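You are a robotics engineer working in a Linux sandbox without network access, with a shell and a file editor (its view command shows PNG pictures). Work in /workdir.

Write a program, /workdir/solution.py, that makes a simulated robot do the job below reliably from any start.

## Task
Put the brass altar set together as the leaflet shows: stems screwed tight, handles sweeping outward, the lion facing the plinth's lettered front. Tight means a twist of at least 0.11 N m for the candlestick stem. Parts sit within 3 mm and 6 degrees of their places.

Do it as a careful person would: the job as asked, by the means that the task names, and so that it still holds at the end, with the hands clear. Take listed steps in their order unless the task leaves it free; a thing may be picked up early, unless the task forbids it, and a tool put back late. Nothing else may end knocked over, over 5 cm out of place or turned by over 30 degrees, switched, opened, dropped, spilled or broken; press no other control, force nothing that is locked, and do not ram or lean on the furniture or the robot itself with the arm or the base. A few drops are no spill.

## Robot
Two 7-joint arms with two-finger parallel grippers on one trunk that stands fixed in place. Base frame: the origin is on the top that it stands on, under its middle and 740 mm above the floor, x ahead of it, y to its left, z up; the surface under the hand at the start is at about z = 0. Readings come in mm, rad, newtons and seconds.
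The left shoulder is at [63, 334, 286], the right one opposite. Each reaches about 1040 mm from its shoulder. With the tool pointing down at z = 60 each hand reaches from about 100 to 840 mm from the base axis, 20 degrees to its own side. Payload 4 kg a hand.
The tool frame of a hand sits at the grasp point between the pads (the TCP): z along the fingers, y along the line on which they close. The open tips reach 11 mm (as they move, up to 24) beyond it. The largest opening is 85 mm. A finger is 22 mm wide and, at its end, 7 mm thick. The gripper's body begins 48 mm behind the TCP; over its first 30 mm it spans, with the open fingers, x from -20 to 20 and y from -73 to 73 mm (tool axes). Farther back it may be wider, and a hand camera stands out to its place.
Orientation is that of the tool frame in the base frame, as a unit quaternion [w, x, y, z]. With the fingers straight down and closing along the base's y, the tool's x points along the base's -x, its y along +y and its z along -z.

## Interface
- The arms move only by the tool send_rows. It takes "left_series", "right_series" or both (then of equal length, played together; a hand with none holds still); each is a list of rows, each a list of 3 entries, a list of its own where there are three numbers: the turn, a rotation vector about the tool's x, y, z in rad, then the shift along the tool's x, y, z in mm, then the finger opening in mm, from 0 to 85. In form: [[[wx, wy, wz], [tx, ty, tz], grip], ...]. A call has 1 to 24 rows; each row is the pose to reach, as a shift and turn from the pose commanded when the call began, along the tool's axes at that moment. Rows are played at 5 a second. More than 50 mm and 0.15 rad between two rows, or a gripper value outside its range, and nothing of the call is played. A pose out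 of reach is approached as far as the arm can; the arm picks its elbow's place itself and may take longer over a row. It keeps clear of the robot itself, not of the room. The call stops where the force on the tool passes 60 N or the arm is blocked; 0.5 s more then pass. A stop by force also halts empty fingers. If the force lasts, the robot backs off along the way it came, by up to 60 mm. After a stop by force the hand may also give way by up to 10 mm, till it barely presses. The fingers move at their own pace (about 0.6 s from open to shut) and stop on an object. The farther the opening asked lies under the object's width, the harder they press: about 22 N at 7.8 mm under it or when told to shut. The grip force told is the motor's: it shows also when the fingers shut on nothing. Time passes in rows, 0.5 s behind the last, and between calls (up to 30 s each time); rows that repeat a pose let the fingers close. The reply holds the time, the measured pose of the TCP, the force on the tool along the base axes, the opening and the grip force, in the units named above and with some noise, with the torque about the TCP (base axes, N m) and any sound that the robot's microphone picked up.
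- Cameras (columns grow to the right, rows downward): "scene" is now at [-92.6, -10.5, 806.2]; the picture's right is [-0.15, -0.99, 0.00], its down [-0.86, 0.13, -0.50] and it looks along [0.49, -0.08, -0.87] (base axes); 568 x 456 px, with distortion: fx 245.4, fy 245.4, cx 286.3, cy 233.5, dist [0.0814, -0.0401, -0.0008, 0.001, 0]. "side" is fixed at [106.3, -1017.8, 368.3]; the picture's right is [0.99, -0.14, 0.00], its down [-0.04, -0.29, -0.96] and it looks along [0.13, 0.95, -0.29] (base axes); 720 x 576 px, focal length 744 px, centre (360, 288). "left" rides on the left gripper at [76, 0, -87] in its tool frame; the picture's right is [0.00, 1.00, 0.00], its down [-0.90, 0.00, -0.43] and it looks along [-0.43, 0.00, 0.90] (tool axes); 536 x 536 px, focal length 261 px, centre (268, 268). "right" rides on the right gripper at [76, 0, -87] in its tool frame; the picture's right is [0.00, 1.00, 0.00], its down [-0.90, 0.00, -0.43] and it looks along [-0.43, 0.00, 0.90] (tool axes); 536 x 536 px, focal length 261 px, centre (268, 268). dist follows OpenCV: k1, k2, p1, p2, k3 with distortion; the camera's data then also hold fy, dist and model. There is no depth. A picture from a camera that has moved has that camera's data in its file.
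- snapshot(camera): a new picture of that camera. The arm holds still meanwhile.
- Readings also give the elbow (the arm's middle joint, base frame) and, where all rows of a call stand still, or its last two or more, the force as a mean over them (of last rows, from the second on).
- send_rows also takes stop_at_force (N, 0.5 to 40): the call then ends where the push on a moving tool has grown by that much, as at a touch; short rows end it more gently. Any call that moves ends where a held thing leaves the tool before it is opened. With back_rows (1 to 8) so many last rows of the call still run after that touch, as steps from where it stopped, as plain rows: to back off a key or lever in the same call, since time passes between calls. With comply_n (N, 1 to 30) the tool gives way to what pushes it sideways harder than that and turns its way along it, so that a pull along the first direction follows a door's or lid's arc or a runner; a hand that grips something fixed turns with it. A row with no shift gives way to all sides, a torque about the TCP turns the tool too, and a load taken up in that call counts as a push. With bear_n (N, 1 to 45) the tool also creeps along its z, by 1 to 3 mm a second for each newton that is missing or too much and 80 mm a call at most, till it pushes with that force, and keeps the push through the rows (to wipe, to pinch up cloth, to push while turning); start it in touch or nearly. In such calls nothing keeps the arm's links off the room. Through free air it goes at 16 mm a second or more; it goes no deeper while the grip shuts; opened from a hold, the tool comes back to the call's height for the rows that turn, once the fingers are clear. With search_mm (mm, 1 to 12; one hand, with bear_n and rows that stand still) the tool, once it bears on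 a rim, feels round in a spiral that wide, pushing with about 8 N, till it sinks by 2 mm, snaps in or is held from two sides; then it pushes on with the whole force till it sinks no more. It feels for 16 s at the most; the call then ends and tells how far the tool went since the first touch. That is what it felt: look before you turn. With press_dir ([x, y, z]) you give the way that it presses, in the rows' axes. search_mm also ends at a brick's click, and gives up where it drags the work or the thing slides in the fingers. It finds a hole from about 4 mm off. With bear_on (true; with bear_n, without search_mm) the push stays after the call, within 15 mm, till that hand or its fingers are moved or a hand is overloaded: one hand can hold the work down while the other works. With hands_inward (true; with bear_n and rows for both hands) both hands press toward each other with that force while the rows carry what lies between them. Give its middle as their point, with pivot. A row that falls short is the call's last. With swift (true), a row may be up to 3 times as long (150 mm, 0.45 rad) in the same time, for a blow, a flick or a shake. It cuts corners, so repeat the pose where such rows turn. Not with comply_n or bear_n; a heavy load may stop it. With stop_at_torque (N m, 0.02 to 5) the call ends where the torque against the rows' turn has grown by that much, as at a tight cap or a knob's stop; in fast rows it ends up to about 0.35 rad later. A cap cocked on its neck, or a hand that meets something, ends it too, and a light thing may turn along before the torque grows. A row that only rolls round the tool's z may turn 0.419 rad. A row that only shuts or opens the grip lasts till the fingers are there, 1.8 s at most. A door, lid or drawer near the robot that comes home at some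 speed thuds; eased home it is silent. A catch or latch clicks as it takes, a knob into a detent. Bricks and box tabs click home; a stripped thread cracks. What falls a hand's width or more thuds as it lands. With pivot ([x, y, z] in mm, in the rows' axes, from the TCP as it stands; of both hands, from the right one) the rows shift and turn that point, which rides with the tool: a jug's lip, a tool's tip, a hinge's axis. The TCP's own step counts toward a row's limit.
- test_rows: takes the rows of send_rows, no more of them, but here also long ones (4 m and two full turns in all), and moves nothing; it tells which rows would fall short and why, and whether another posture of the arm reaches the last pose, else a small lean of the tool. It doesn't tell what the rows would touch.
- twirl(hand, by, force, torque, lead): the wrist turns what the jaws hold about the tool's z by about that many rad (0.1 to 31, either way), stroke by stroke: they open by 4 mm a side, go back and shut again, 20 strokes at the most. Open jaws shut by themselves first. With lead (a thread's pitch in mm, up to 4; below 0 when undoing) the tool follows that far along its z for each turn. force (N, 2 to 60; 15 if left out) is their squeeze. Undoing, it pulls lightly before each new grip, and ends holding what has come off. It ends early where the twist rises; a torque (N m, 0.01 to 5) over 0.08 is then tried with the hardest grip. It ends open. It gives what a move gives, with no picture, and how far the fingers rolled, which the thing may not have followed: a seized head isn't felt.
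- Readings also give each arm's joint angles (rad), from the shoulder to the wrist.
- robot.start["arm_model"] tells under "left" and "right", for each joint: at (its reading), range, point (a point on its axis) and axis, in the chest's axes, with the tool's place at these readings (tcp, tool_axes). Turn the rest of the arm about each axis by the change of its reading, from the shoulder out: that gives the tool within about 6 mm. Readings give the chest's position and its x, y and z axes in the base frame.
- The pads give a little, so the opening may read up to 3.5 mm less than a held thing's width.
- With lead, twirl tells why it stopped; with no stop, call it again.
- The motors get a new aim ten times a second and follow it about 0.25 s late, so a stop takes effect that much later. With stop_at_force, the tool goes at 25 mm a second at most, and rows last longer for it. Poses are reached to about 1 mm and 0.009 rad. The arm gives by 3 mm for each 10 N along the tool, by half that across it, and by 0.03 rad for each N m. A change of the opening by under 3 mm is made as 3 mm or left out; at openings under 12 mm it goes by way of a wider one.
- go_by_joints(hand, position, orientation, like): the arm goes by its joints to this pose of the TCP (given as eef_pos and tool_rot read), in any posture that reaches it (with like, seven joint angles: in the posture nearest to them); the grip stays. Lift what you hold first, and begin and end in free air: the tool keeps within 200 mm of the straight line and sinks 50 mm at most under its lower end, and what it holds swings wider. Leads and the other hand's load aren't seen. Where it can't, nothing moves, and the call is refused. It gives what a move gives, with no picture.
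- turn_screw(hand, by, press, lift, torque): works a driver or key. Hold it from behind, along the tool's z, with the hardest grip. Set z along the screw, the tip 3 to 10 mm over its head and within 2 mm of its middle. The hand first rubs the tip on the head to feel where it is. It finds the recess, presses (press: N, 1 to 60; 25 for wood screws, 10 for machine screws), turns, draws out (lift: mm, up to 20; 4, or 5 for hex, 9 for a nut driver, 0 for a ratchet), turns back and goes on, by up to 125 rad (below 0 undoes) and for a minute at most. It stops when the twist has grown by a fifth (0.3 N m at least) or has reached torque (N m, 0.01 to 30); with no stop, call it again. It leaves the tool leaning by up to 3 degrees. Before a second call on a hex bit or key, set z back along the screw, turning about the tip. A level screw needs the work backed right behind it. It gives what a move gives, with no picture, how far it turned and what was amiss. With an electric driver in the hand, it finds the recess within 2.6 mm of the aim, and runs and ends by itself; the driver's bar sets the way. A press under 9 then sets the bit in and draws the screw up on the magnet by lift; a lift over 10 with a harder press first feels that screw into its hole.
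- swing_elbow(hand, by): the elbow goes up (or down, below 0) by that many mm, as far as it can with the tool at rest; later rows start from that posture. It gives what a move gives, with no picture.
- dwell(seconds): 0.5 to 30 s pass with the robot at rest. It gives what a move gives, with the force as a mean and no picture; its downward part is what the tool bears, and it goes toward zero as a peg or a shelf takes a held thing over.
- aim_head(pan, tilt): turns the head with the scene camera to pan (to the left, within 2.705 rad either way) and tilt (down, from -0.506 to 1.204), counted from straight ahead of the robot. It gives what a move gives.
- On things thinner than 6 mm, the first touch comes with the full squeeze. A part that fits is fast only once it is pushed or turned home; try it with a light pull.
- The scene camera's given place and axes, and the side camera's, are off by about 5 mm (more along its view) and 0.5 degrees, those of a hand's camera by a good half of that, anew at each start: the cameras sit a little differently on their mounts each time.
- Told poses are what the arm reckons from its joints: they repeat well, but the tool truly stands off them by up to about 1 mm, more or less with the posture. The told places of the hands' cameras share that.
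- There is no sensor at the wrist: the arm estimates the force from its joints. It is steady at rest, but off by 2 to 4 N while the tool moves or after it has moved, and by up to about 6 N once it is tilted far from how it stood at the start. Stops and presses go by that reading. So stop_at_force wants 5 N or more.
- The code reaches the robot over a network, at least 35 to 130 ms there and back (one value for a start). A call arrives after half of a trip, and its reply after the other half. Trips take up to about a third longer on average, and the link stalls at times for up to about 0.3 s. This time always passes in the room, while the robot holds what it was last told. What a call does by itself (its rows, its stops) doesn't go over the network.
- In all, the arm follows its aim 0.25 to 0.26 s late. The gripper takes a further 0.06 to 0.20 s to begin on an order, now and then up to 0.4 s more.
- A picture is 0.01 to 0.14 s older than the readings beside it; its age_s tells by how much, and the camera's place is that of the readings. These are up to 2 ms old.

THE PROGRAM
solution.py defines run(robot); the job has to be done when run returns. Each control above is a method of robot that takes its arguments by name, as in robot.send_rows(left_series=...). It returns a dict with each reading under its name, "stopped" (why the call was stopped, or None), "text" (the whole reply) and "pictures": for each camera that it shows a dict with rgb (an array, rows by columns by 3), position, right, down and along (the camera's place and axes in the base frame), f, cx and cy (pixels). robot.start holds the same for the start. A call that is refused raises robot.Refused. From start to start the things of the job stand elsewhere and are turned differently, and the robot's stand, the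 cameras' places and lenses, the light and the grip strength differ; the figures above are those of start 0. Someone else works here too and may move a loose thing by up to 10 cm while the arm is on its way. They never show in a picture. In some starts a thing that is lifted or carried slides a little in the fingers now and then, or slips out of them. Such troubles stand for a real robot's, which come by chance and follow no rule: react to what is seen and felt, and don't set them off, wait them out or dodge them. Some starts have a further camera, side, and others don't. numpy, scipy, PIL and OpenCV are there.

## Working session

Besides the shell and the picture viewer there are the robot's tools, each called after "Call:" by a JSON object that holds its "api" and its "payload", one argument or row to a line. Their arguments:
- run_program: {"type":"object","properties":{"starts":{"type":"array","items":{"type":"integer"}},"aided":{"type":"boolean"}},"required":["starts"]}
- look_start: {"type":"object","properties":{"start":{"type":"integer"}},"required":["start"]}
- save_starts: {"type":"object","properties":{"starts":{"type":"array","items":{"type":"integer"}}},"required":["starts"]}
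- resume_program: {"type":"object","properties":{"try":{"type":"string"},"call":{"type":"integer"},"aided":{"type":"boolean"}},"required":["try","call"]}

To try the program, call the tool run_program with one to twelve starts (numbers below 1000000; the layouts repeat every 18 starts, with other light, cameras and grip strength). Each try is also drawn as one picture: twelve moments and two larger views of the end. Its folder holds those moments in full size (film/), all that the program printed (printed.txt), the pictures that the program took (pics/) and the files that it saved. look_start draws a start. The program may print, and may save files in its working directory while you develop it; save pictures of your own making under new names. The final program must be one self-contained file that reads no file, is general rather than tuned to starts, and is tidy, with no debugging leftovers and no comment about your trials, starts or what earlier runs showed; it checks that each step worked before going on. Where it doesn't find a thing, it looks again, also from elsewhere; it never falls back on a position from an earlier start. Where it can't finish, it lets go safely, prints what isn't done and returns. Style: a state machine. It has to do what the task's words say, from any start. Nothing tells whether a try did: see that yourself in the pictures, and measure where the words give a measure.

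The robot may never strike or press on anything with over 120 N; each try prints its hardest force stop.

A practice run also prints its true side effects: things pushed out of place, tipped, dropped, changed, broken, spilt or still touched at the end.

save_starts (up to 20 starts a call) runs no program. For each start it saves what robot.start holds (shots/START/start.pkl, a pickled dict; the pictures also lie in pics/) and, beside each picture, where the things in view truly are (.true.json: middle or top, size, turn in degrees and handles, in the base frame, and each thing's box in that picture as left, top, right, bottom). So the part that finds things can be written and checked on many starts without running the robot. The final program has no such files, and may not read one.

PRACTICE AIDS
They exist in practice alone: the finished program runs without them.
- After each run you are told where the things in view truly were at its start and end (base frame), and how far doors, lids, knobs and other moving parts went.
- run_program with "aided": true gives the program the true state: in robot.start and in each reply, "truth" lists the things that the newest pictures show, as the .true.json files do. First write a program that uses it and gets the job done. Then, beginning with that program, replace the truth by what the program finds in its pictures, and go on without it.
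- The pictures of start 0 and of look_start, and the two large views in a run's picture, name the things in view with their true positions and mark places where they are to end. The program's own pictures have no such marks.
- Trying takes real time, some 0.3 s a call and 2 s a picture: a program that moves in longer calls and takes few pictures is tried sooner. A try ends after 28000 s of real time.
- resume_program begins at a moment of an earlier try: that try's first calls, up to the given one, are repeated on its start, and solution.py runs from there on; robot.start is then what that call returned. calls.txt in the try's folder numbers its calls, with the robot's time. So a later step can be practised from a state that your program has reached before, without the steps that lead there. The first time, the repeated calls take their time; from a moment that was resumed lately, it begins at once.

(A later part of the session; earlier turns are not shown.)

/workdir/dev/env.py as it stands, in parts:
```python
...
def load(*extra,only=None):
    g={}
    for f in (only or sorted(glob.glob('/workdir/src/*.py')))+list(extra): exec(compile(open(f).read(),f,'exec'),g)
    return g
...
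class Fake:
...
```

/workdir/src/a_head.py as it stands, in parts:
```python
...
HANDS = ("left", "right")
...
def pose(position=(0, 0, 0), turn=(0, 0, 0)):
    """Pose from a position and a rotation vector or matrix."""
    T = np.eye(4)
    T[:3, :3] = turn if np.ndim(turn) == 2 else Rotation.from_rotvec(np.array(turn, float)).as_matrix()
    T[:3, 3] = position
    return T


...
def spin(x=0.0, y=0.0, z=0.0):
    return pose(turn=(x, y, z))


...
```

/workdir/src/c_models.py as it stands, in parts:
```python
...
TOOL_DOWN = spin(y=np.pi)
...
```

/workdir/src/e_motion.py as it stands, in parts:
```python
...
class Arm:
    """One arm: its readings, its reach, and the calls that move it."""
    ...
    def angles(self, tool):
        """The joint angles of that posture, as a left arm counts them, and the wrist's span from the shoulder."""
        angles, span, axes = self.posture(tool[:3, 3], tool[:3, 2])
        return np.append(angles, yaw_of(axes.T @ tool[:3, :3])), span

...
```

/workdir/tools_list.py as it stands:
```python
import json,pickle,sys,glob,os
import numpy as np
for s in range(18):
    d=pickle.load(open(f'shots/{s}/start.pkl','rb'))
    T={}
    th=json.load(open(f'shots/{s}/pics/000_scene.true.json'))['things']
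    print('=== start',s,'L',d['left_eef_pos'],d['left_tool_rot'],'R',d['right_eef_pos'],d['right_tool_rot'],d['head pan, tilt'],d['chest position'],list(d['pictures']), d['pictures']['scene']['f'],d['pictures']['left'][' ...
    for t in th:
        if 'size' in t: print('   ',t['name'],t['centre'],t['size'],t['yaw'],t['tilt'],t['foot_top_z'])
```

View /workdir/start0/pics/000_scene.png

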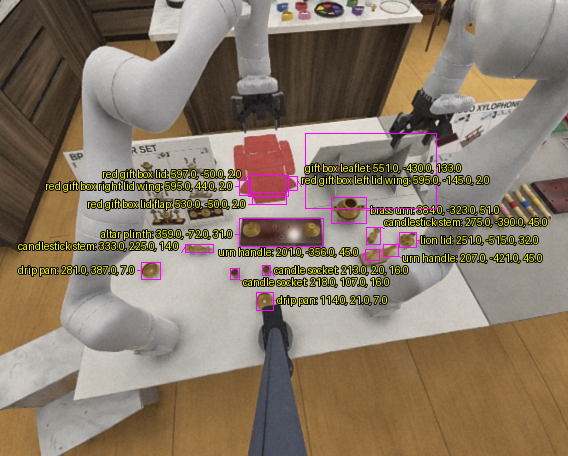

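```bash
cd /workdir; python3 tools_list.py | cut -c1-260; cat > /tmp/t.py <<'E'
import sys; sys.path.insert(0,'/workdir/dev')
from env import *
g=load(); globals().update(g)
def upright(x,y,z,yaw): return pose((x,y,z),(0,0,yaw))@TOOL_DOWN
for n in HANDS:
    a=Arm(Fake(0),n)
    print(n,a.signs,np.round(a.angles(upright(300,0,300,np.pi-1.2)@spin(y=0.6))[0],2), np.round(a.signs*a.angles(a.tool)[0],2), a.joints)
E
python3 /tmp/t.py
```

```text
=== start 0 L [542.0, -40.1, 323.0] [0.0, 0.0, 1.0, 0.0] R [416.6, -455.3, 313.2] [0.002, -0.002, 1.0, 0.0] [-0.155, 1.051] [0.0, 0.0, 285.8] ['scene', 'right', 'left', 'side'] 245.4 261.3 [-92.6 -10.5 806.2]
    altar plinth [359.0, -72.0, 31.0] [300.0, 110.0, 61.0] -99.0 0 [0.0, 61.0]
    brass urn [384.0, -323.0, 51.0] [118.0, 84.0, 102.0] 82.0 0 [0.0, 102.0]
    urn handle [201.0, -356.0, 45.0] [34.0, 12.0, 72.0] -85.0 0 [9.0, 81.0]
    urn handle [207.0, -421.0, 45.0] [34.0, 12.0, 72.0] -85.0 0 [9.0, 81.0]
    lion lid [251.0, -515.0, 32.0] [53.0, 53.0, 63.0] -164.0 0 [0.0, 63.0]
    drip pan [114.0, 21.0, 7.0] [54.0, 54.0, 13.0] -19.0 0 [0.0, 13.0]
    candle socket [213.0, 2.0, 16.0] [24.0, 24.0, 31.0] -122.0 0 [0.0, 31.0]
    drip pan [281.0, 387.0, 7.0] [54.0, 54.0, 13.0] -90.0 0 [0.0, 13.0]
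    candle socket [218.0, 107.0, 16.0] [24.0, 24.0, 31.0] -123.0 0 [0.0, 31.0]
    candlestick stem [333.0, 225.0, 14.0] [28.0, 28.0, 90.0] -103.0 91 [-1.0, 28.0]
    candlestick stem [275.0, -390.0, 45.0] [28.0, 28.0, 90.0] -127.0 0 [0.0, 91.0]
    gift box leaflet [551.0, -430.0, 133.0] [420.0, 193.0, 265.0] 90.0 0 [0.0, 265.0]
=== start 1 L [485.1, 245.1, 255.5] [0.0, 0.0, 1.0, 0.0] R [440.9, -129.6, 344.5] [0.001, 0.0, 1.0, 0.0] [0.295, 1.162] [0.2, -0.2, 285.7] ['scene', 'right', 'left', 'side'] 282.4 261.3 [-102.4   17.5  798.9]
    altar plinth [368.0, 109.0, 31.0] [300.0, 110.0, 61.0] -90.0 0 [0.0, 61.0]
    brass urn [369.0, -136.0, 51.0] [118.0, 84.0, 102.0] -72.0 0 [0.0, 102.0]
    urn handle [300.0, -263.0, 45.0] [34.0, 12.0, 72.0] -73.0 0 [9.0, 81.0]
    urn handle [319.0, -325.0, 45.0] [34.0, 12.0, 72.0] -73.0 0 [9.0, 81.0]
    lion lid [263.0, -57.0, 32.0] [53.0, 53.0, 63.0] -178.0 0 [0.0, 63.0]
    drip pan [201.0, 64.0, 7.0] [54.0, 54.0, 13.0] 33.0 0 [0.0, 13.0]
    candle socket [267.0, 236.0, 16.0] [24.0, 24.0, 31.0] 77.0 0 [0.0, 31.0]
    drip pan [273.0, 592.0, 7.0] [54.0, 54.0, 13.0] -147.0 0 [0.0, 13.0]
    candle socket [272.0, 326.0, 16.0] [24.0, 24.0, 31.0] -45.0 0 [0.0, 31.0]
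    candlestick stem [274.0, 402.0, 14.0] [28.0, 28.0, 90.0] -27.0 91 [-1.0, 28.0]
    candlestick stem [386.0, -275.0, 45.0] [28.0, 28.0, 90.0] -67.0 0 [0.0, 91.0]
    altar set leaflet [576.0, 477.0, 133.0] [420.0, 193.0, 265.0] -81.0 0 [0.0, 265.0]
=== start 2 L [477.5, 459.1, 284.2] [0.0, 0.0, 1.0, 0.0] R [373.7, -43.1, 284.8] [0.0, 0.0, 1.0, 0.0] [0.237, 1.087] [-0.1, 0.1, 285.7] ['scene', 'right', 'left', 'side'] 294.1 261.3 [-96.2  15.4 803.6]
    altar plinth [373.0, 111.0, 31.0] [300.0, 110.0, 61.0] 96.0 0 [0.0, 61.0]
    brass urn [379.0, -145.0, 51.0] [118.0, 84.0, 102.0] -70.0 0 [0.0, 102.0]
    urn handle [251.0, -94.0, 45.0] [34.0, 12.0, 72.0] -76.0 0 [9.0, 81.0]
    urn handle [267.0, -157.0, 45.0] [34.0, 12.0, 72.0] -76.0 0 [9.0, 81.0]
    lion lid [195.0, 60.0, 32.0] [53.0, 53.0, 63.0] -110.0 0 [0.0, 63.0]
    drip pan [422.0, 388.0, 7.0] [54.0, 54.0, 13.0] -176.0 0 [0.0, 13.0]
    candle socket [342.0, 302.0, 16.0] [24.0, 24.0, 31.0] 22.0 0 [0.0, 31.0]
    drip pan [243.0, 541.0, 7.0] [54.0, 54.0, 13.0] 173.0 0 [0.0, 13.0]
    candle socket [287.0, 463.0, 16.0] [24.0, 24.0, 31.0] 166.0 0 [0.0, 31.0]
    candlestick stem [197.0, 287.0, 45.0] [28.0, 28.0, 90.0] -74.0 0 [0.0, 91.0]
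    candlestick stem [347.0, -264.0, 45.0] [28.0, 28.0, 90.0] -72.0 0 [0.0, 91.0]
    altar set leaflet [576.0, 464.0, 133.0] [420.0, 193.0, 265.0] -89.0 0 [0.0, 265.0]
    handle stand [259.0, -126.0, 10.0] [120.0, 45.0, 20.0] -76.0 0 [0.0, 20.0]
    gift box leaflet [551.0, -280.0, 133.0] [420.0, 193.0, 265.0] 90.0 0 [0.0, 265.0]
=== start 3 L [374.9, -29.2, 348.4] [0.0, 0.0, 1.0, 0.0] R [446.3, -570.1, 342.7] [0.0, 0.001, 1.0, 0.0] [-0.096, 1.148] [-0.0, 0.1, 285.9] ['scene', 'right', 'left', 'side'] 284.3 261.3 [-99.1  -5.8 799.8]
    altar plinth [310.0, -50.0, 31.0] [300.0, 110.0, 61.0] -90.0 0 [0.0, 61.0]
    brass urn [325.0, -300.0, 51.0] [118.0, 84.0, 102.0] -70.0 0 [0.0, 102.0]
    urn handle [199.0, -373.0, 45.0] [34.0, 12.0, 72.0] -84.0 0 [9.0, 81.0]
    urn handle [206.0, -438.0, 45.0] [34.0, 12.0, 72.0] -84.0 0 [9.0, 81.0]
    lion lid [188.0, -173.0, 32.0] [53.0, 53.0, 63.0] -25.0 0 [0.0, 63.0]
    drip pan [342.0, 191.0, 7.0] [54.0, 54.0, 13.0] -105.0 0 [0.0, 13.0]
    candle socket [194.0, -99.0, 16.0] [24.0, 24.0, 31.0] -128.0 0 [0.0, 31.0]
    drip pan [192.0, 161.0, 7.0] [54.0, 54.0, 13.0] 99.0 0 [0.0, 13.0]
    candle socket [231.0, 375.0, 16.0] [24.0, 24.0, 31.0] 111.0 0 [0.0, 31.0]
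    candlestick stem [108.0, 202.0, 14.0] [28.0, 28.0, 90.0] 123.0 91 [-1.0, 28.0]
    candlestick stem [316.0, -410.0, 45.0] [28.0, 28.0, 90.0] -79.0 0 [0.0, 91.0]
    gift box leaflet [501.0, -430.0, 133.0] [420.0, 193.0, 265.0] 90.0 0 [0.0, 265.0]
    xylophone leaflet [509.0, -870.0, 133.0] [420.0, 193.0, 265.0] -90.0 0 [0.0, 265.0]
=== start 4 L [375.3, -28.9, 347.9] [0.0, 0.0, 1.0, 0.0] R [410.4, -357.8, 330.6] [0.001, 0.002, 1.0, 0.0] [-0.417, 1.03] [0.0, 0.0, 285.7] ['scene', 'right', 'left', 'side'] 272.4 261.3 [-96.4 -28.2 807.5]
    altar plinth [349.0, -58.0, 31.0] [300.0, 110.0, 61.0] -96.0 0 [0.0, 61.0]
    brass urn [185.0, -140.0, 51.0] [118.0, 84.0, 102.0] -180.0 0 [0.0, 102.0]
    urn handle [260.0, -339.0, 45.0] [34.0, 12.0, 72.0] -110.0 0 [9.0, 81.0]
    urn handle [238.0, -400.0, 45.0] [34.0, 12.0, 72.0] -110.0 0 [9.0, 81.0]
    lion lid [296.0, -512.0, 32.0] [53.0, 53.0, 63.0] 37.0 0 [0.0, 63.0]
    drip pan [390.0, 183.0, 7.0] [54.0, 54.0, 13.0] -68.0 0 [0.0, 13.0]
    candle socket [482.0, 61.0, 16.0] [24.0, 24.0, 31.0] 22.0 0 [0.0, 31.0]
    drip pan [135.0, 22.0, 7.0] [54.0, 54.0, 13.0] 81.0 0 [0.0, 13.0]
    candle socket [327.0, 216.0, 16.0] [24.0, 24.0, 31.0] 178.0 0 [0.0, 31.0]
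    candlestick stem [203.0, 124.0, 14.0] [28.0, 28.0, 90.0] 55.0 91 [-1.0, 28.0]
    candlestick stem [355.0, -316.0, 45.0] [28.0, 28.0, 90.0] -58.0 0 [0.0, 91.0]
    gift box leaflet [551.0, -430.0, 133.0] [420.0, 193.0, 265.0] 90.0 0 [0.0, 265.0]
    handle stand [249.0, -370.0, 10.0] [120.0, 45.0, 20.0] -110.0 0 [0.0, 20.0]
=== start 5 L [538.8, 70.4, 337.3] [0.0, 0.0, 1.0, 0.0] R [428.8, -468.6, 337.7] [0.0, 0.0, 1.0, -0.001] [-0.147, 1.1] [0.1, 0.0, 285.8] ['scene', 'right', 'left', 'side'] 242.6 261.3 [-96.   -9.4 802.8]
    altar plinth [368.0, -60.0, 31.0] [300.0, 110.0, 61.0] -90.0 0 [0.0, 61.0]
    brass urn [370.0, -311.0, 51.0] [118.0, 84.0, 102.0] -70.0 0 [0.0, 102.0]
    urn handle [226.0, -347.0, 45.0] [34.0, 12.0, 72.0] -90.0 0 [9.0, 81.0]
    urn handle [226.0, -412.0, 45.0] [34.0, 12.0, 72.0] -90.0 0 [9.0, 81.0]
    lion lid [135.0, -60.0, 32.0] [53.0, 53.0, 63.0] 94.0 0 [0.0, 63.0]
    drip pan [318.0, 151.0, 7.0] [54.0, 54.0, 13.0] 16.0 0 [0.0, 13.0]
    candle socket [266.0, -7.0, 16.0] [24.0, 24.0, 31.0] 108.0 0 [0.0, 31.0]
    drip pan [168.0, 19.0, 7.0] [54.0, 54.0, 13.0] -160.0 0 [0.0, 13.0]
    candle socket [140.0, 276.0, 16.0] [24.0, 24.0, 31.0] -62.0 0 [0.0, 31.0]
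    candlestick stem [353.0, 228.0, 14.0] [28.0, 28.0, 90.0] -176.0 91 [-1.0, 28.0]
    candlestick stem [363.0, -427.0, 45.0] [28.0, 28.0, 90.0] -104.0 0 [0.0, 91.0]
    gift box leaflet [551.0, -430.0, 133.0] [420.0, 193.0, 265.0] 90.0 0 [0.0, 265.0]
    altar set leaflet [585.0, 317.0, 133.0] [420.0, 193.0, 265.0] -92.0 0 [0.0, 265.0]
=== start 6 L [542.7, 29.6, 330.4] [0.0, 0.0, 1.0, 0.0] R [436.1, -451.5, 253.9] [0.001, 0.0, 1.0, 0.0] [-0.201, 1.115] [0.1, 0.1, 285.8] ['scene', 'right', 'left', 'side'] 282.6 261.3 [-97.7 -12.7 801.8]
    altar plinth [319.0, -10.0, 31.0] [300.0, 110.0, 61.0] 6.0 0 [0.0, 61.0]
    brass urn [320.0, -200.0, 51.0] [118.0, 84.0, 102.0] -81.0 0 [0.0, 102.0]
    urn handle [164.0, -335.0, 45.0] [34.0, 12.0, 72.0] -85.0 0 [9.0, 81.0]
    urn handle [169.0, -400.0, 45.0] [34.0, 12.0, 72.0] -85.0 0 [9.0, 81.0]
    lion lid [266.0, -509.0, 32.0] [53.0, 53.0, 63.0] -46.0 0 [0.0, 63.0]
    drip pan [314.0, 152.0, 7.0] [54.0, 54.0, 13.0] -13.0 0 [0.0, 13.0]
    candle socket [288.0, 352.0, 16.0] [24.0, 24.0, 31.0] 71.0 0 [0.0, 31.0]
    drip pan [178.0, 159.0, 7.0] [54.0, 54.0, 13.0] -36.0 0 [0.0, 13.0]
    candle socket [438.0, 127.0, 16.0] [24.0, 24.0, 31.0] -75.0 0 [0.0, 31.0]
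    candlestick stem [351.0, 270.0, 14.0] [28.0, 28.0, 90.0] -115.0 91 [-1.0, 28.0]
    candlestick stem [319.0, -367.0, 14.0] [28.0, 28.0, 90.0] -128.0 91 [-1.0, 28.0]
    gift box leaflet [551.0, -380.0, 133.0] [420.0, 193.0, 265.0] 90.0 0 [0.0, 265.0]
=== start 7 L [541.1, -49.4, 300.4] [0.0, 0.001, 1.0, 0.0] R [443.8, -607.9, 280.3] [0.001, -0.001, 1.0, -0.001] [-0.162, 1.077] [0.2, 0.2, 285.8] ['scene', 'right', 'left', 'side'] 281.6 261.3 [-94.4 -10.8 804.3]
    altar plinth [360.0, -50.0, 31.0] [300.0, 110.0, 61.0] -90.0 0 [0.0, 61.0]
    brass urn [356.0, -304.0, 51.0] [118.0, 84.0, 102.0] 96.0 0 [0.0, 102.0]
    urn handle [240.0, -412.0, 45.0] [34.0, 12.0, 72.0] -92.0 0 [9.0, 81.0]
    urn handle [238.0, -477.0, 45.0] [34.0, 12.0, 72.0] -92.0 0 [9.0, 81.0]
    lion lid [225.0, -131.0, 32.0] [53.0, 53.0, 63.0] -35.0 0 [0.0, 63.0]
    drip pan [209.0, 326.0, 7.0] [54.0, 54.0, 13.0] 164.0 0 [0.0, 13.0]
    candle socket [148.0, 97.0, 16.0] [24.0, 24.0, 31.0] -87.0 0 [0.0, 31.0]
    drip pan [371.0, 210.0, 7.0] [54.0, 54.0, 13.0] 77.0 0 [0.0, 13.0]
    candle socket [252.0, -1.0, 16.0] [24.0, 24.0, 31.0] -140.0 0 [0.0, 31.0]
    candlestick stem [223.0, 113.0, 14.0] [28.0, 28.0, 90.0] -91.0 91 [-1.0, 28.0]
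    candlestick stem [368.0, -424.0, 14.0] [28.0, 28.0, 90.0] -137.0 91 [-1.0, 28.0]
    gift box leaflet [551.0, -430.0, 133.0] [420.0, 193.0, 265.0] 90.0 0 [0.0, 265.0]
=== start 8 L [456.6, 53.3, 247.0] [0.0, 0.0, 1.0, 0.0] R [443.8, -314.0, 252.0] [0.001, 0.001, 1.0, 0.0] [-0.126, 1.044] [0.1, 0.1, 285.8] ['scene', 'right', 'left', 'side'] 273.8 261.3 [-91.9  -8.6 806.5]
    altar plinth [379.0, -105.0, 31.0] [300.0, 110.0, 61.0] 90.0 0 [0.0, 61.0]
    brass urn [153.0, -125.0, 51.0] [118.0, 84.0, 102.0] -10.0 0 [0.0, 102.0]
    urn handle [230.0, -451.0, 45.0] [34.0, 12.0, 72.0] -55.0 0 [9.0, 81.0]
    urn handle [267.0, -505.0, 45.0] [34.0, 12.0, 72.0] -55.0 0 [9.0, 81.0]
    lion lid [485.0, -224.0, 32.0] [53.0, 53.0, 63.0] -88.0 0 [0.0, 63.0]
    drip pan [268.0, -43.0, 7.0] [54.0, 54.0, 13.0] 77.0 0 [0.0, 13.0]
    candle socket [310.0, 350.0, 16.0] [24.0, 24.0, 31.0] 172.0 0 [0.0, 31.0]
    drip pan [245.0, 47.0, 7.0] [54.0, 54.0, 13.0] 161.0 0 [0.0, 13.0]
    candle socket [336.0, 261.0, 16.0] [24.0, 24.0, 31.0] -151.0 0 [0.0, 31.0]
    candlestick stem [277.0, 175.0, 14.0] [28.0, 28.0, 90.0] -149.0 91 [-1.0, 28.0]
    candlestick stem [366.0, -404.0, 14.0] [28.0, 28.0, 90.0] 178.0 91 [-1.0, 28.0]
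    gift box leaflet [551.0, -480.0, 133.0] [420.0, 193.0, 265.0] 90.0 0 [0.0, 265.0]
    altar set leaflet [538.0, 279.0, 133.0] [420.0, 193.0, 265.0] -89.0 0 [0.0, 265.0]
=== start 9 L [440.8, 131.1, 339.5] [0.0, -0.001, 1.0, 0.0] R [429.1, -166.4, 325.0] [-0.001, 0.001, 1.0, 0.0] [-0.047, 1.1] [-0.1, 0.0, 285.7] ['scene', 'right', 'left', 'side'] 258.7 261.3 [-95.3  -3.1 802.8]
    altar plinth [351.0, -11.0, 31.0] [300.0, 110.0, 61.0] -91.0 0 [0.0, 61.0]
    brass urn [360.0, -262.0, 51.0] [118.0, 84.0, 102.0] 77.0 0 [0.0, 102.0]
    urn handle [187.0, -339.0, 45.0] [34.0, 12.0, 72.0] -63.0 0 [9.0, 81.0]
    urn handle [216.0, -397.0, 45.0] [34.0, 12.0, 72.0] -63.0 0 [9.0, 81.0]
    lion lid [181.0, 12.0, 32.0] [53.0, 53.0, 63.0] -110.0 0 [0.0, 63.0]
    drip pan [484.0, 112.0, 7.0] [54.0, 54.0, 13.0] 180.0 0 [0.0, 13.0]
    candle socket [191.0, 273.0, 16.0] [24.0, 24.0, 31.0] -62.0 0 [0.0, 31.0]
    drip pan [205.0, 99.0, 7.0] [54.0, 54.0, 13.0] 107.0 0 [0.0, 13.0]
    candle socket [210.0, 379.0, 16.0] [24.0, 24.0, 31.0] -96.0 0 [0.0, 31.0]
    candlestick stem [320.0, 241.0, 14.0] [28.0, 28.0, 90.0] -89.0 91 [-1.0, 28.0]
    candlestick stem [367.0, -405.0, 14.0] [28.0, 28.0, 90.0] 114.0 91 [-1.0, 28.0]
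    gift box leaflet [551.0, -380.0, 133.0] [420.0, 193.0, 265.0] 90.0 0 [0.0, 265.0]
    altar set leaflet [587.0, 370.0, 133.0] [420.0, 193.0, 265.0] -92.0 0 [0.0, 265.0]
=== start 10 L [543.0, 24.2, 292.9] [0.0, 0.0, 1.0, 0.0] R [430.9, -418.0, 271.1] [0.0, 0.0, 1.0, 0.0] [-0.178, 1.091] [-0.1, 0.1, 285.6] ['scene', 'right', 'left', 'side'] 257.1 261.3 [-95.7 -11.5 803.4]
    altar plinth [360.0, -100.0, 31.0] [300.0, 110.0, 61.0] -90.0 0 [0.0, 61.0]
    brass urn [375.0, -563.0, 51.0] [118.0, 84.0, 102.0] -3.0 0 [0.0, 102.0]
    urn handle [219.0, -363.0, 45.0] [34.0, 12.0, 72.0] -106.0 0 [9.0, 81.0]
    urn handle [201.0, -426.0, 45.0] [34.0, 12.0, 72.0] -106.0 0 [9.0, 81.0]
    lion lid [196.0, -82.0, 32.0] [53.0, 53.0, 63.0] -21.0 0 [0.0, 63.0]
    drip pan [320.0, 112.0, 7.0] [54.0, 54.0, 13.0] -37.0 0 [0.0, 13.0]
    candle socket [462.0, -70.0, 16.0] [24.0, 24.0, 31.0] -174.0 0 [0.0, 31.0]
    drip pan [288.0, 366.0, 7.0] [54.0, 54.0, 13.0] -157.0 0 [0.0, 13.0]
    candle socket [156.0, 264.0, 16.0] [24.0, 24.0, 31.0] -115.0 0 [0.0, 31.0]
    candlestick stem [198.0, 52.0, 14.0] [28.0, 28.0, 90.0] -124.0 91 [-1.0, 28.0]
    candlestick stem [311.0, -336.0, 14.0] [28.0, 28.0, 90.0] 128.0 91 [-1.0, 28.0]
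    gift box leaflet [551.0, -480.0, 133.0] [420.0, 193.0, 265.0] 90.0 0 [0.0, 265.0]
=== start 11 L [204.1, 637.7, 328.7] [0.0, 0.001, 1.0, 0.0] R [375.9, -15.6, 327.8] [0.0, 0.001, 1.0, 0.0] [0.319, 1.201] [0.0, -0.2, 285.8] ['scene', 'right', 'left', 'side'] 263.2 261.3 [-105.7   18.   796.6]
    altar plinth [343.0, 206.0, 31.0] [300.0, 110.0, 61.0] -85.0 0 [0.0, 61.0]
    brass urn [370.0, -36.0, 51.0] [118.0, 84.0, 102.0] -76.0 0 [0.0, 102.0]
    urn handle [189.0, -1.0, 45.0] [34.0, 12.0, 72.0] -127.0 0 [9.0, 81.0]
    urn handle [151.0, -53.0, 45.0] [34.0, 12.0, 72.0] -127.0 0 [9.0, 81.0]
    lion lid [116.0, -160.0, 32.0] [53.0, 53.0, 63.0] -60.0 0 [0.0, 63.0]
    drip pan [192.0, 150.0, 7.0] [54.0, 54.0, 13.0] -110.0 0 [0.0, 13.0]
    candle socket [135.0, 266.0, 16.0] [24.0, 24.0, 31.0] 172.0 0 [0.0, 31.0]
    drip pan [253.0, 523.0, 7.0] [54.0, 54.0, 13.0] 143.0 0 [0.0, 13.0]
    candle socket [410.0, 427.0, 16.0] [24.0, 24.0, 31.0] 142.0 0 [0.0, 31.0]
    candlestick stem [338.0, 476.0, 14.0] [28.0, 28.0, 90.0] -76.0 91 [-1.0, 28.0]
    candlestick stem [359.0, -197.0, 14.0] [28.0, 28.0, 90.0] -162.0 91 [-1.0, 28.0]
    gift box leaflet [551.0, -180.0, 133.0] [420.0, 193.0, 265.0] 90.0 0 [0.0, 265.0]
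    handle stand [170.0, -27.0, 10.0] [120.0, 45.0, 20.0] -127.0 0 [0.0, 20.0]
    altar set leaflet [576.0, 578.0, 133.0] [420.0, 193.0, 265.0] -94.0 0 [0.0, 265.0]
=== start 12 L [373.5, -46.0, 245.2] [0.0, 0.0, 1.0, 0.0] R [168.3, -662.4, 324.6] [0.0, 0.001, 1.0, 0.001] [-0.471, 1.105] [0.0, 0.0, 285.9] ['scene', 'right', 'left', 'side'] 255.8 261.3 [-102.6  -29.2  802.5]
    altar plinth [354.0, -198.0, 31.0] [300.0, 110.0, 61.0] -90.0 0 [0.0, 61.0]
    brass urn [373.0, -464.0, 51.0] [118.0, 84.0, 102.0] -72.0 0 [0.0, 102.0]
    urn handle [212.0, -535.0, 45.0] [34.0, 12.0, 72.0] -71.0 0 [9.0, 81.0]
    urn handle [233.0, -596.0, 45.0] [34.0, 12.0, 72.0] -71.0 0 [9.0, 81.0]
    lion lid [262.0, -400.0, 32.0] [53.0, 53.0, 63.0] 172.0 0 [0.0, 63.0]
    drip pan [206.0, -241.0, 7.0] [54.0, 54.0, 13.0] 92.0 0 [0.0, 13.0]
    candle socket [108.0, 44.0, 16.0] [24.0, 24.0, 31.0] 80.0 0 [0.0, 31.0]
    drip pan [459.0, -113.0, 7.0] [54.0, 54.0, 13.0] -18.0 0 [0.0, 13.0]
    candle socket [239.0, -65.0, 16.0] [24.0, 24.0, 31.0] 8.0 0 [0.0, 31.0]
    candlestick stem [371.0, 57.0, 14.0] [28.0, 28.0, 90.0] 36.0 91 [-1.0, 28.0]
    candlestick stem [300.0, -596.0, 45.0] [28.0, 28.0, 90.0] -93.0 0 [0.0, 91.0]
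    altar set leaflet [568.0, 177.0, 133.0] [420.0, 193.0, 265.0] -92.0 0 [0.0, 265.0]
    handle stand [223.0, -566.0, 10.0] [120.0, 45.0, 20.0] -71.0 0 [0.0, 20.0]
=== start 13 L [487.6, 503.5, 341.1] [0.0, 0.0, 1.0, 0.0] R [376.0, -2.7, 353.8] [0.0, 0.001, 1.0, 0.0] [0.237, 1.072] [-0.1, -0.3, 285.6] ['scene', 'right', 'left', 'side'] 256.3 261.3 [-95.1  15.7 804.7]
    altar plinth [381.0, 213.0, 31.0] [300.0, 110.0, 61.0] -94.0 0 [0.0, 61.0]
    brass urn [379.0, -72.0, 51.0] [118.0, 84.0, 102.0] 96.0 0 [0.0, 102.0]
    urn handle [248.0, -43.0, 45.0] [34.0, 12.0, 72.0] -61.0 0 [9.0, 81.0]
    urn handle [280.0, -100.0, 45.0] [34.0, 12.0, 72.0] -61.0 0 [9.0, 81.0]
    lion lid [260.0, 58.0, 32.0] [53.0, 53.0, 63.0] -68.0 0 [0.0, 63.0]
    candle socket [206.0, 129.0, 16.0] [24.0, 24.0, 31.0] 81.0 0 [0.0, 31.0]
    drip pan [317.0, 570.0, 7.0] [54.0, 54.0, 13.0] -45.0 0 [0.0, 13.0]
    candle socket [339.0, 408.0, 16.0] [24.0, 24.0, 31.0] 6.0 0 [0.0, 31.0]
    candlestick stem [158.0, 304.0, 14.0] [28.0, 28.0, 90.0] 94.0 91 [-1.0, 28.0]
    candlestick stem [299.0, -215.0, 45.0] [28.0, 28.0, 90.0] -55.0 0 [0.0, 91.0]
    altar set leaflet [589.0, 556.0, 133.0] [420.0, 193.0, 265.0] -85.0 0 [0.0, 265.0]
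    handle stand [264.0, -72.0, 10.0] [120.0, 45.0, 20.0] -61.0 0 [0.0, 20.0]
    gift box leaflet [551.0, -180.0, 133.0] [420.0, 193.0, 265.0] 90.0 0 [0.0, 265.0]
    baked mooncake [750.0, 435.0, 16.0] [55.0, 55.0, 31.0] 90.0 0 [0.0, 31.0]
=== start 14 L [374.9, -35.4, 267.9] [0.0, -0.001, 1.0, 0.0] R [415.6, -644.8, 282.9] [0.0, 0.0, 1.0, 0.0] [-0.398, 1.117] [-0.1, -0.1, 285.8] ['scene', 'right', 'left', 'side'] 248.5 261.3 [-101.4  -24.6  801.7]
    altar plinth [360.0, -150.0, 31.0] [300.0, 110.0, 61.0] -90.0 0 [0.0, 61.0]
    brass urn [375.0, -386.0, 51.0] [118.0, 84.0, 102.0] -72.0 0 [0.0, 102.0]
    urn handle [219.0, -519.0, 45.0] [34.0, 12.0, 72.0] -71.0 0 [9.0, 81.0]
    urn handle [240.0, -580.0, 45.0] [34.0, 12.0, 72.0] -71.0 0 [9.0, 81.0]
    lion lid [206.0, -420.0, 32.0] [53.0, 53.0, 63.0] 153.0 0 [0.0, 63.0]
    drip pan [228.0, -248.0, 7.0] [54.0, 54.0, 13.0] 52.0 0 [0.0, 13.0]
    candle socket [110.0, 169.0, 16.0] [24.0, 24.0, 31.0] 154.0 0 [0.0, 31.0]
    drip pan [174.0, -111.0, 7.0] [54.0, 54.0, 13.0] 59.0 0 [0.0, 13.0]
    candle socket [420.0, 48.0, 16.0] [24.0, 24.0, 31.0] 6.0 0 [0.0, 31.0]
    candlestick stem [254.0, 82.0, 14.0] [28.0, 28.0, 90.0] -125.0 91 [-1.0, 28.0]
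    candlestick stem [393.0, -523.0, 14.0] [28.0, 28.0, 90.0] -89.0 91 [-1.0, 28.0]
    gift box leaflet [551.0, -530.0, 133.0] [420.0, 193.0, 265.0] 90.0 0 [0.0, 265.0]
    handle stand [230.0, -550.0, 10.0] [120.0, 45.0, 20.0] -71.0 0 [0.0, 20.0]
    altar set leaflet [557.0, 210.0, 133.0] [420.0, 193.0, 265.0] -88.0 0 [0.0, 265.0]
=== start 15 L [434.3, 394.0, 267.2] [0.0, 0.0, 1.0, 0.0] R [374.7, -26.8, 342.1] [0.0, 0.0, 1.0, 0.0] [0.274, 1.173] [0.1, 0.1, 285.8] ['scene', 'right', 'left', 'side'] 268.3 261.3 [-102.9   16.1  798.2]
    altar plinth [360.0, 200.0, 31.0] [300.0, 110.0, 61.0] -90.0 0 [0.0, 61.0]
    brass urn [139.0, 64.0, 51.0] [118.0, 84.0, 102.0] 61.0 0 [0.0, 102.0]
    urn handle [298.0, -75.0, 45.0] [34.0, 12.0, 72.0] -105.0 0 [9.0, 81.0]
    urn handle [281.0, -137.0, 45.0] [34.0, 12.0, 72.0] -105.0 0 [9.0, 81.0]
    lion lid [465.0, 169.0, 32.0] [53.0, 53.0, 63.0] -149.0 0 [0.0, 63.0]
    drip pan [395.0, 664.0, 7.0] [54.0, 54.0, 13.0] 130.0 0 [0.0, 13.0]
    candle socket [250.0, 130.0, 16.0] [24.0, 24.0, 31.0] -5.0 0 [0.0, 31.0]
    drip pan [240.0, 467.0, 7.0] [54.0, 54.0, 13.0] 138.0 0 [0.0, 13.0]
    candle socket [216.0, 263.0, 16.0] [24.0, 24.0, 31.0] -13.0 0 [0.0, 31.0]
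    candlestick stem [400.0, 446.0, 45.0] [28.0, 28.0, 90.0] -103.0 0 [0.0, 91.0]
    candlestick stem [414.0, -45.0, 45.0] [28.0, 28.0, 90.0] -73.0 0 [0.0, 91.0]
    altar set leaflet [564.0, 567.0, 133.0] [420.0, 193.0, 265.0] -89.0 0 [0.0, 265.0]
    handle stand [290.0, -107.0, 10.0] [120.0, 45.0, 20.0] -105.0 0 [0.0, 20.0]
    gift box leaflet [551.0, -180.0, 133.0] [420.0, 193.0, 265.0] 90.0 0 [0.0, 265.0]
=== start 16 L [433.2, 154.2, 288.7] [0.0, 0.0, 1.0, 0.0] R [449.2, -306.1, 334.8] [0.0, 0.0, 1.0, 0.0] [0.089, 1.201] [-0.0, 0.1, 285.7] ['scene', 'right', 'left', 'side'] 246.3 261.3 [-103.     5.1  796.6]
    altar plinth [292.0, 59.0, 31.0] [300.0, 110.0, 61.0] -89.0 0 [0.0, 61.0]
    brass urn [108.0, -140.0, 51.0] [118.0, 84.0, 102.0] 108.0 0 [0.0, 102.0]
    urn handle [330.0, -182.0, 45.0] [34.0, 12.0, 72.0] -107.0 0 [9.0, 81.0]
    urn handle [311.0, -244.0, 45.0] [34.0, 12.0, 72.0] -107.0 0 [9.0, 81.0]
    lion lid [222.0, -413.0, 32.0] [53.0, 53.0, 63.0] -94.0 0 [0.0, 63.0]
    drip pan [410.0, 87.0, 7.0] [54.0, 54.0, 13.0] -10.0 0 [0.0, 13.0]
    candle socket [37.0, 221.0, 16.0] [24.0, 24.0, 31.0] -119.0 0 [0.0, 31.0]
    drip pan [296.0, 422.0, 7.0] [54.0, 54.0, 13.0] 110.0 0 [0.0, 13.0]
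    candle socket [304.0, 343.0, 16.0] [24.0, 24.0, 31.0] 130.0 0 [0.0, 31.0]
    candlestick stem [164.0, 262.0, 14.0] [28.0, 28.0, 90.0] -100.0 91 [-1.0, 28.0]
    candlestick stem [292.0, -346.0, 45.0] [28.0, 28.0, 90.0] -113.0 0 [0.0, 91.0]
    gift box leaflet [501.0, -330.0, 133.0] [420.0, 193.0, 265.0] 90.0 0 [0.0, 265.0]
    altar set leaflet [498.0, 404.0, 133.0] [420.0, 193.0, 265.0] -94.0 0 [0.0, 265.0]
=== start 17 L [428.1, 469.9, 323.0] [0.0, 0.001, 1.0, 0.0] R [372.9, 49.3, 330.1] [0.0, 0.0, 1.0, 0.001] [0.316, 1.096] [0.1, 0.1, 285.8] ['scene', 'right', 'left', 'side'] 248.2 261.3 [-98.2  20.2 803.1]
    altar plinth [360.0, 200.0, 31.0] [300.0, 110.0, 61.0] -90.0 0 [0.0, 61.0]
    brass urn [373.0, -35.0, 51.0] [118.0, 84.0, 102.0] -73.0 0 [0.0, 102.0]
    urn handle [206.0, -65.0, 45.0] [34.0, 12.0, 72.0] -89.0 0 [9.0, 81.0]
    urn handle [207.0, -130.0, 45.0] [34.0, 12.0, 72.0] -89.0 0 [9.0, 81.0]
    lion lid [234.0, 66.0, 32.0] [53.0, 53.0, 63.0] -58.0 0 [0.0, 63.0]
    drip pan [209.0, 327.0, 7.0] [54.0, 54.0, 13.0] 74.0 0 [0.0, 13.0]
    candle socket [183.0, 434.0, 16.0] [24.0, 24.0, 31.0] 121.0 0 [0.0, 31.0]
    drip pan [358.0, 565.0, 7.0] [54.0, 54.0, 13.0] 84.0 0 [0.0, 13.0]
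    candle socket [215.0, 524.0, 16.0] [24.0, 24.0, 31.0] 126.0 0 [0.0, 31.0]
    candlestick stem [326.0, 426.0, 14.0] [28.0, 28.0, 90.0] -5.0 91 [-1.0, 28.0]
    candlestick stem [347.0, -170.0, 45.0] [28.0, 28.0, 90.0] -101.0 0 [0.0, 91.0]
    altar set leaflet [560.0, 573.0, 133.0] [420.0, 193.0, 265.0] -94.0 0 [0.0, 265.0]
    gift box leaflet [551.0, -180.0, 133.0] [420.0, 193.0, 265.0] 90.0 0 [0.0, 265.0]
    handle stand [206.0, -98.0, 10.0] [120.0, 45.0, 20.0] -89.0 0 [0.0, 20.0]
left [1. 1. 1. 1. 1. 1. 1.] [ 0.76 -0.08  0.    2.15 -0.46  0.57  0.77] [0.65 0.78 0.   0.63 0.   1.73 2.49] [ 0.672  0.782  0.061  0.635 -0.044  1.726  2.508]
right [-1.  1. -1.  1. -1.  1. -1.] [-1.23  0.56  0.    1.3  -0.39  1.75  2.45] [-0.34  0.17 -0.    1.65 -0.    1.32 -2.8 ] [ 0.342  0.208  0.845  1.669 -0.162  1.333 -2.608]
```

```bash
cd /workdir; ls runs; ls runs/003*; ls v | head -80; cat shots/0/pics/*scene.true.json | head -c 3500
```

```text
002_start9
003_start9
004_start2
005_start9
006_start9
007_start8
008_start8
009_start0
009_start1
009_start10
009_start11
009_start2
009_start3
009_start4
009_start5
009_start6
009_start7
009_start8
009_start9
010_start12
010_start13
010_start15
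010_start16
010_start17
011_start14
012_start14
calls.txt
film
film.png
foot_0.0_0.0.pkl
foot_0.7_0.0.pkl
handle_0.0_2.0.pkl
handle_0.7_2.0.pkl
leaf0.pkl
leaf1.pkl
leaf2.pkl
leaf3.pkl
lid_0.0_0.2.pkl
lid_0.0_1.2.pkl
lid_0.8_0.2.pkl
lid_0.8_1.2.pkl
pan_0.0_-0.8.pkl
pan_0.6_-0.8.pkl
pics
plinth_0.0_0.0.pkl
plinth_0.7_0.0.pkl
printed.txt
sock_0.0_0.0.pkl
solution.py
stem_0.0_0.0.pkl
stem_0.6_0.0.pkl
urn_0.0_0.0.pkl
urn_0.0_1.2.pkl
urn_0.7_0.0.pkl
urn_0.7_1.2.pkl
a.png
a.txt
b.png
b.txt
c.png
leaf.png
s.png
scenes0.png
scenes1.png
scenes2.png
{"time_s": 0.0, "things": [{"name": "altar plinth", "centre": [359.0, -72.0, 31.0], "size": [300.0, 110.0, 61.0], "yaw": -99.0, "tilt": 0, "foot_top_z": [0.0, 61.0], "box": [239, 218, 323, 246]}, {"name": "brass urn", "centre": [384.0, -323.0, 51.0], "size": [118.0, 84.0, 102.0], "yaw": 82.0, "tilt": 0, "foot_top_z": [0.0, 102.0], "box": [331, 197, 366, 223]}, {"name": "urn handle", "centre": [201.0, -356.0, 45.0], "size": [34.0, 12.0, 72.0], "yaw": -85.0, "tilt": 0, "foot_top_z": [9.0, 81.0], "box": [365, 249, 379, 260]}, {"name": "urn handle", "centre": [207.0, -421.0, 45.0], "size": [34.0, 12.0, 72.0], "yaw": -85.0, "tilt": 0, "foot_top_z": [9.0, 81.0], "box": [383, 244, 398, 256]}, {"name": "lion lid", "centre": [251.0, -515.0, 32.0], "size": [53.0, 53.0, 63.0], "yaw": -164.0, "tilt": 0, "foot_top_z": [0.0, 63.0], "box": [399, 232, 416, 247]}, {"name": "drip pan", "centre": [114.0, 21.0, 7.0], "size": [54.0, 54.0, 13.0], "yaw": -19.0, "tilt": 0, "foot_top_z": [0.0, 13.0], "box": [256, 292, 273, 310]}, {"name": "candle socket", "centre": [213.0, 2.0, 16.0], "size": [24.0, 24.0, 31.0], "yaw": -122.0, "tilt": 0, "foot_top_z": [0.0, 31.0], "box": [262, 265, 270, 275]}, {"name": "drip pan", "centre": [281.0, 387.0, 7.0], "size": [54.0, 54.0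, 13.0], "yaw": -90.0, "tilt": 0, "foot_top_z": [0.0, 13.0], "box": [141, 262, 160, 279]}, {"name": "candle socket", "centre": [218.0, 107.0, 16.0], "size": [24.0, 24.0, 31.0], "yaw": -123.0, "tilt": 0, "foot_top_z": [0.0, 31.0], "box": [230, 268, 239, 279]}, {"name": "candlestick stem", "centre": [333.0, 225.0, 14.0], "size": [28.0, 28.0, 90.0], "yaw": -103.0, "tilt": 91, "foot_top_z": [-1.0, 28.0], "box": [185, 244, 213, 252]}, {"name": "candlestick stem", "centre": [275.0, -390.0, 45.0], "size": [28.0, 28.0, 90.0], "yaw": -127.0, "tilt": 0, "foot_top_z": [0.0, 91.0], "box": [366, 227, 380, 244]}, {"name": "gift box leaflet", "centre": [551.0, -430.0, 133.0], "size": [420.0, 193.0, 265.0], "yaw": 90.0, "tilt": 0, "foot_top_z": [0.0, 265.0], "box": [305, 133, 436, 208]}, {"name": "red gift box lid flap", "centre": [530.0, -50.0, 2.0], "handles": [[516.0, -50.0, 2.0]], "moves": "turns", "axis": [0.0, 1.0, 0.0], "pivot": [551.0, -50.0, 2.0], "now": -0.0, "shut_open": [90.0, 0.0], "box": [252, 192, 286, 204]}, {"name": "red gift box lid", "centre": [597.0, -50.0, 2.0], "moves": "turns", "axis": [0.0, 1.0, 0.0], "pivot": [644.0, -50.0, 2.0], "now": -0.0, "shut_open": [90.0, 0.0], "box": [248, 175, 288, 196]}, {"name": "red gift box right lid wing", "centre": [595.0, 44.0, 2.0], "handles": [[582.0, 62.0, 2.0]], "moves": "turns", "axis": [1.0, 0.0, 0.0], "pivot": [597.0, 27.0, 2.0], "now": 0.0, "shut_open": [90.0, 0.0], "box": [239, 180, 250, 195]}, {"name": "red gift box left lid wing", "centre": [595.0, -145.0, 2.0], "handles": [[582.0, -162.0, 2.0]], "moves": "turns", "axis": [-1.0, 0.0, 0.0], "pivot": [597.0, -127.0, 2.0], "now": 0.0, "shut_open": [90.0, 0.0], "box": [285, 176, 297, 190]}]}
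```

```bash
cd /workdir; cat dev/t_survey.py; echo ------; cat dev/x1.py | head -70; echo -----; cat dev/t_leaf.py; cat runs/009_start0/calls.txt | head -8
```

```text
import sys,time,glob,pickle
from dev.env import *
g=load(); globals().update({k:v for k,v in g.items() if not k.startswith('__')})
NAMES={'altar plinth':'plinth','brass urn':'urn','lion lid':'lid','drip pan':'pan','candle socket':'socket','candlestick stem':'stem','handle stand':'rack','gift box leaflet':'leaflet','altar set leaflet':'leaflet','xylophone leaflet':'leaflet'}
def get(s):
    d=pickle.load(open(sorted(glob.glob(f'runs/0[01][09]_start{s}/survey.pkl'))[-1],'rb'))
    mounts={n:np.eye(4) for n in HANDS}
    views=[View(v['pic']) if v['name']=='scene' else View(v['pic'],mounts[v['name']],hand_screens(v['tool'],v['width'])) for v in d['views']]
    return views,[dict(t,kind=NAMES[t['name']]) for t in d['truth'] if t['name'] in NAMES]
def report(things,truth):
    out=[];left=list(truth)
    for t in things:
        c=min(truth,key=lambda u:norm(np.array(u['centre'][:2])-t.middle[:2]))
        e=norm(np.array(c['centre'][:2])-(t.T[:2,3] if t.kind=='leaflet' else t.middle[:2]))
        dy=np.degrees(wrap((yaw_of(t.T) if lean_of(t.T)<1 else np.arctan2(t.T[1,2],t.T[0,2]))-np.radians(c['yaw'])))
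        if t.kind in ROUND and lean_of(t.T)<1: dy=0
        ok=(c['kind']==t.kind) and e<(25 if t.kind=='leaflet' else 8) and abs(dy)<8 and abs(np.degrees(lean_of(t.T))-c['tilt'])<10
        if ok and c in left: left.remove(c)
        out.append(('' if ok else '!!BAD ')+f"{t.kind}{'' if ok else t.middle.round()} {e:.0f}/{dy:.0f} {getattr(t,'score',0):.2f}")
    print('  '+'; '.join(out)); 
    if left: print('  !!MISSED',[(u['kind'],u['centre']) for u in left])
WANT=('urn','rack','lid','stem','pan','socket','stem','pan','socket')
def calib(views,truth):
    c=[t for t in truth if t['kind']=='plinth'][0]
    p=Thing('plinth',pose([*c['centre'][:2],0],(0,0,np.radians(c['yaw']))))
    for vs in (views[1:4],views[4:]): fit(p,vs,(1e-4,1e-4,0.005,.3,.3,.1),COARSE,mount=vs[0].mount)
if __name__=='__main__':
  for s in map(int,sys.argv[1:]):
    views,truth=get(s); t0=time.time()
    calib(views,truth); T=detect_plinth(views[1:]); t1=time.time(); p=None if T is None else Thing('plinth',T)
    found=detect(views[1:],WANT,[p] if p else [])
    print(s,'t %.1f %.1f'%(t1-t0,time.time()-t1)); report(([p] if p else [])+found,[t for t in truth if t['kind']!='leaflet'])
    for r in found:
        if r.kind=='rack': detect_handles(Thing('stand',r.T),views[1:],[])
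    fit(Thing('plinth',T),views[:1],FIXED,COARSE,mount=views[0].mount)
    if s<0: report(detect_leaflets(views[0]),[t for t in truth if t['kind']=='leaflet'])
------
_CALLS,_SECS=200,400
def run(robot):
    np.set_printoptions(suppress=True,precision=2,linewidth=200)
    b=Bot(robot); h='right'
    p,R=b.pose(h); p=p.copy()
    rng=np.random.default_rng(1)
    def rel(d,w=(0,0,0),n=1,hold=0,**kw):
        nonlocal p,R
        d=np.array(d,float);w=np.array(w,float)
        rows=[[list(w*i/n),list(R.T@d*i/n),85.] for i in range(1,n+1)]; rows+=rows[-1:]*hold
        r=b.upd(robot.send_rows(right_series=rows,**kw)); p=p+d; R=R@Rot.from_rotvec(w).as_matrix()
        p1,R1=b.pose(h); print(d,w*1000,n,hold,'err',p1-p,Rot.from_matrix(R1@R.T).as_rotvec()*1000,r['right_force'],r['time'])
        return r
    rel([-80,40,-150],n=5); rel([0,0,0]); rel([0,0,0],hold=4)
    for d in ([0.3,0,0],[0.3,0,0],[0.3,0,0],[-0.3,0,0],[-0.3,0,0],[0,0.5,0],[0,0.5,0],[0,-1,0],[2,0,0],[-2,0,0]): rel(d)
    for w in ([0.003,0,0],[0.003,0,0],[-0.003,0,0],[0,0.005,0],[0,-0.005,0],[0,0,0.01]): rel([0,0,0],w)
    for k in range(3): rel([0,0,-15],n=6)
    rel([0,0,45],n=2); rel([0,0,-15],n=6,stop_at_force=6); rel([0,0,-15],n=6,stop_at_force=6)
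    for k in range(4): rel(rng.normal(size=3)*[20,20,5],n=2)
    for k in range(2):
        pic=robot.snapshot(camera='right')['pictures']['right']; print(pic['position'],pic['along']*1000)
    b.move('left',[150,680,420],Rz(1.2)@DOWN)
    b.move('right',[300,100,150],Rz(-0.8)@DOWN)
    p,R=b.pose(h)
    def test(q):
        r=robot.test_rows(right_series=[[[0,0,0],list(R.T@(np.array(q)-p)),60.]]); print(q,r['text'][:330])
    for q in ([190,273,36],[170,273,36],[160,290,36],[140,266,36],[120,230,36],[60,200,36],[37,221,36],[100,100,36],[100,20,36],[80,0,36],[60,0,36],[209,327,25],[190,330,25]): test(q)
    r=b.move('right',[140,266,150],step=25); print(r['text'][:100],'...',[k for k in r if 'short' in k or 'note' in k],r['text'][-500:])
-----
from dev.t_survey import *
ims=[]
for s in map(int,sys.argv[1:]):
    views,truth=get(s); t0=time.time()
    L=detect_leaflets(views[0])
    print(s,'%.1f'%(time.time()-t0),[(l.T[:2,3].round().tolist(),round(np.degrees(yaw_of(l.T))),round(l.score,2)) for l in L],'truth',[(t['centre'][:2],t['yaw']) for t in truth if t['kind']=='leaflet'])
    im=np.clip(views[0].colour[:,:,::-1]*215,0,255).astype('u1').copy()
    for l in L:
        for so in l.shape.solids: cv2.polylines(im,[views[0].project(place(l.T,so.rings[0]))[0].round().astype(np.int32)],True,(0,0,255))
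    ims.append(im[60:330])
tile(ims[:9],'v/s.png',1710)
1 0.8 s send_rows
2 1.6 s send_rows
3 9.0 s go_by_joints
4 17.9 s go_by_joints
5 19.0 s aim_head
6 19.1 s snapshot
7 21.7 s go_by_joints
8 21.8 s snapshot
```

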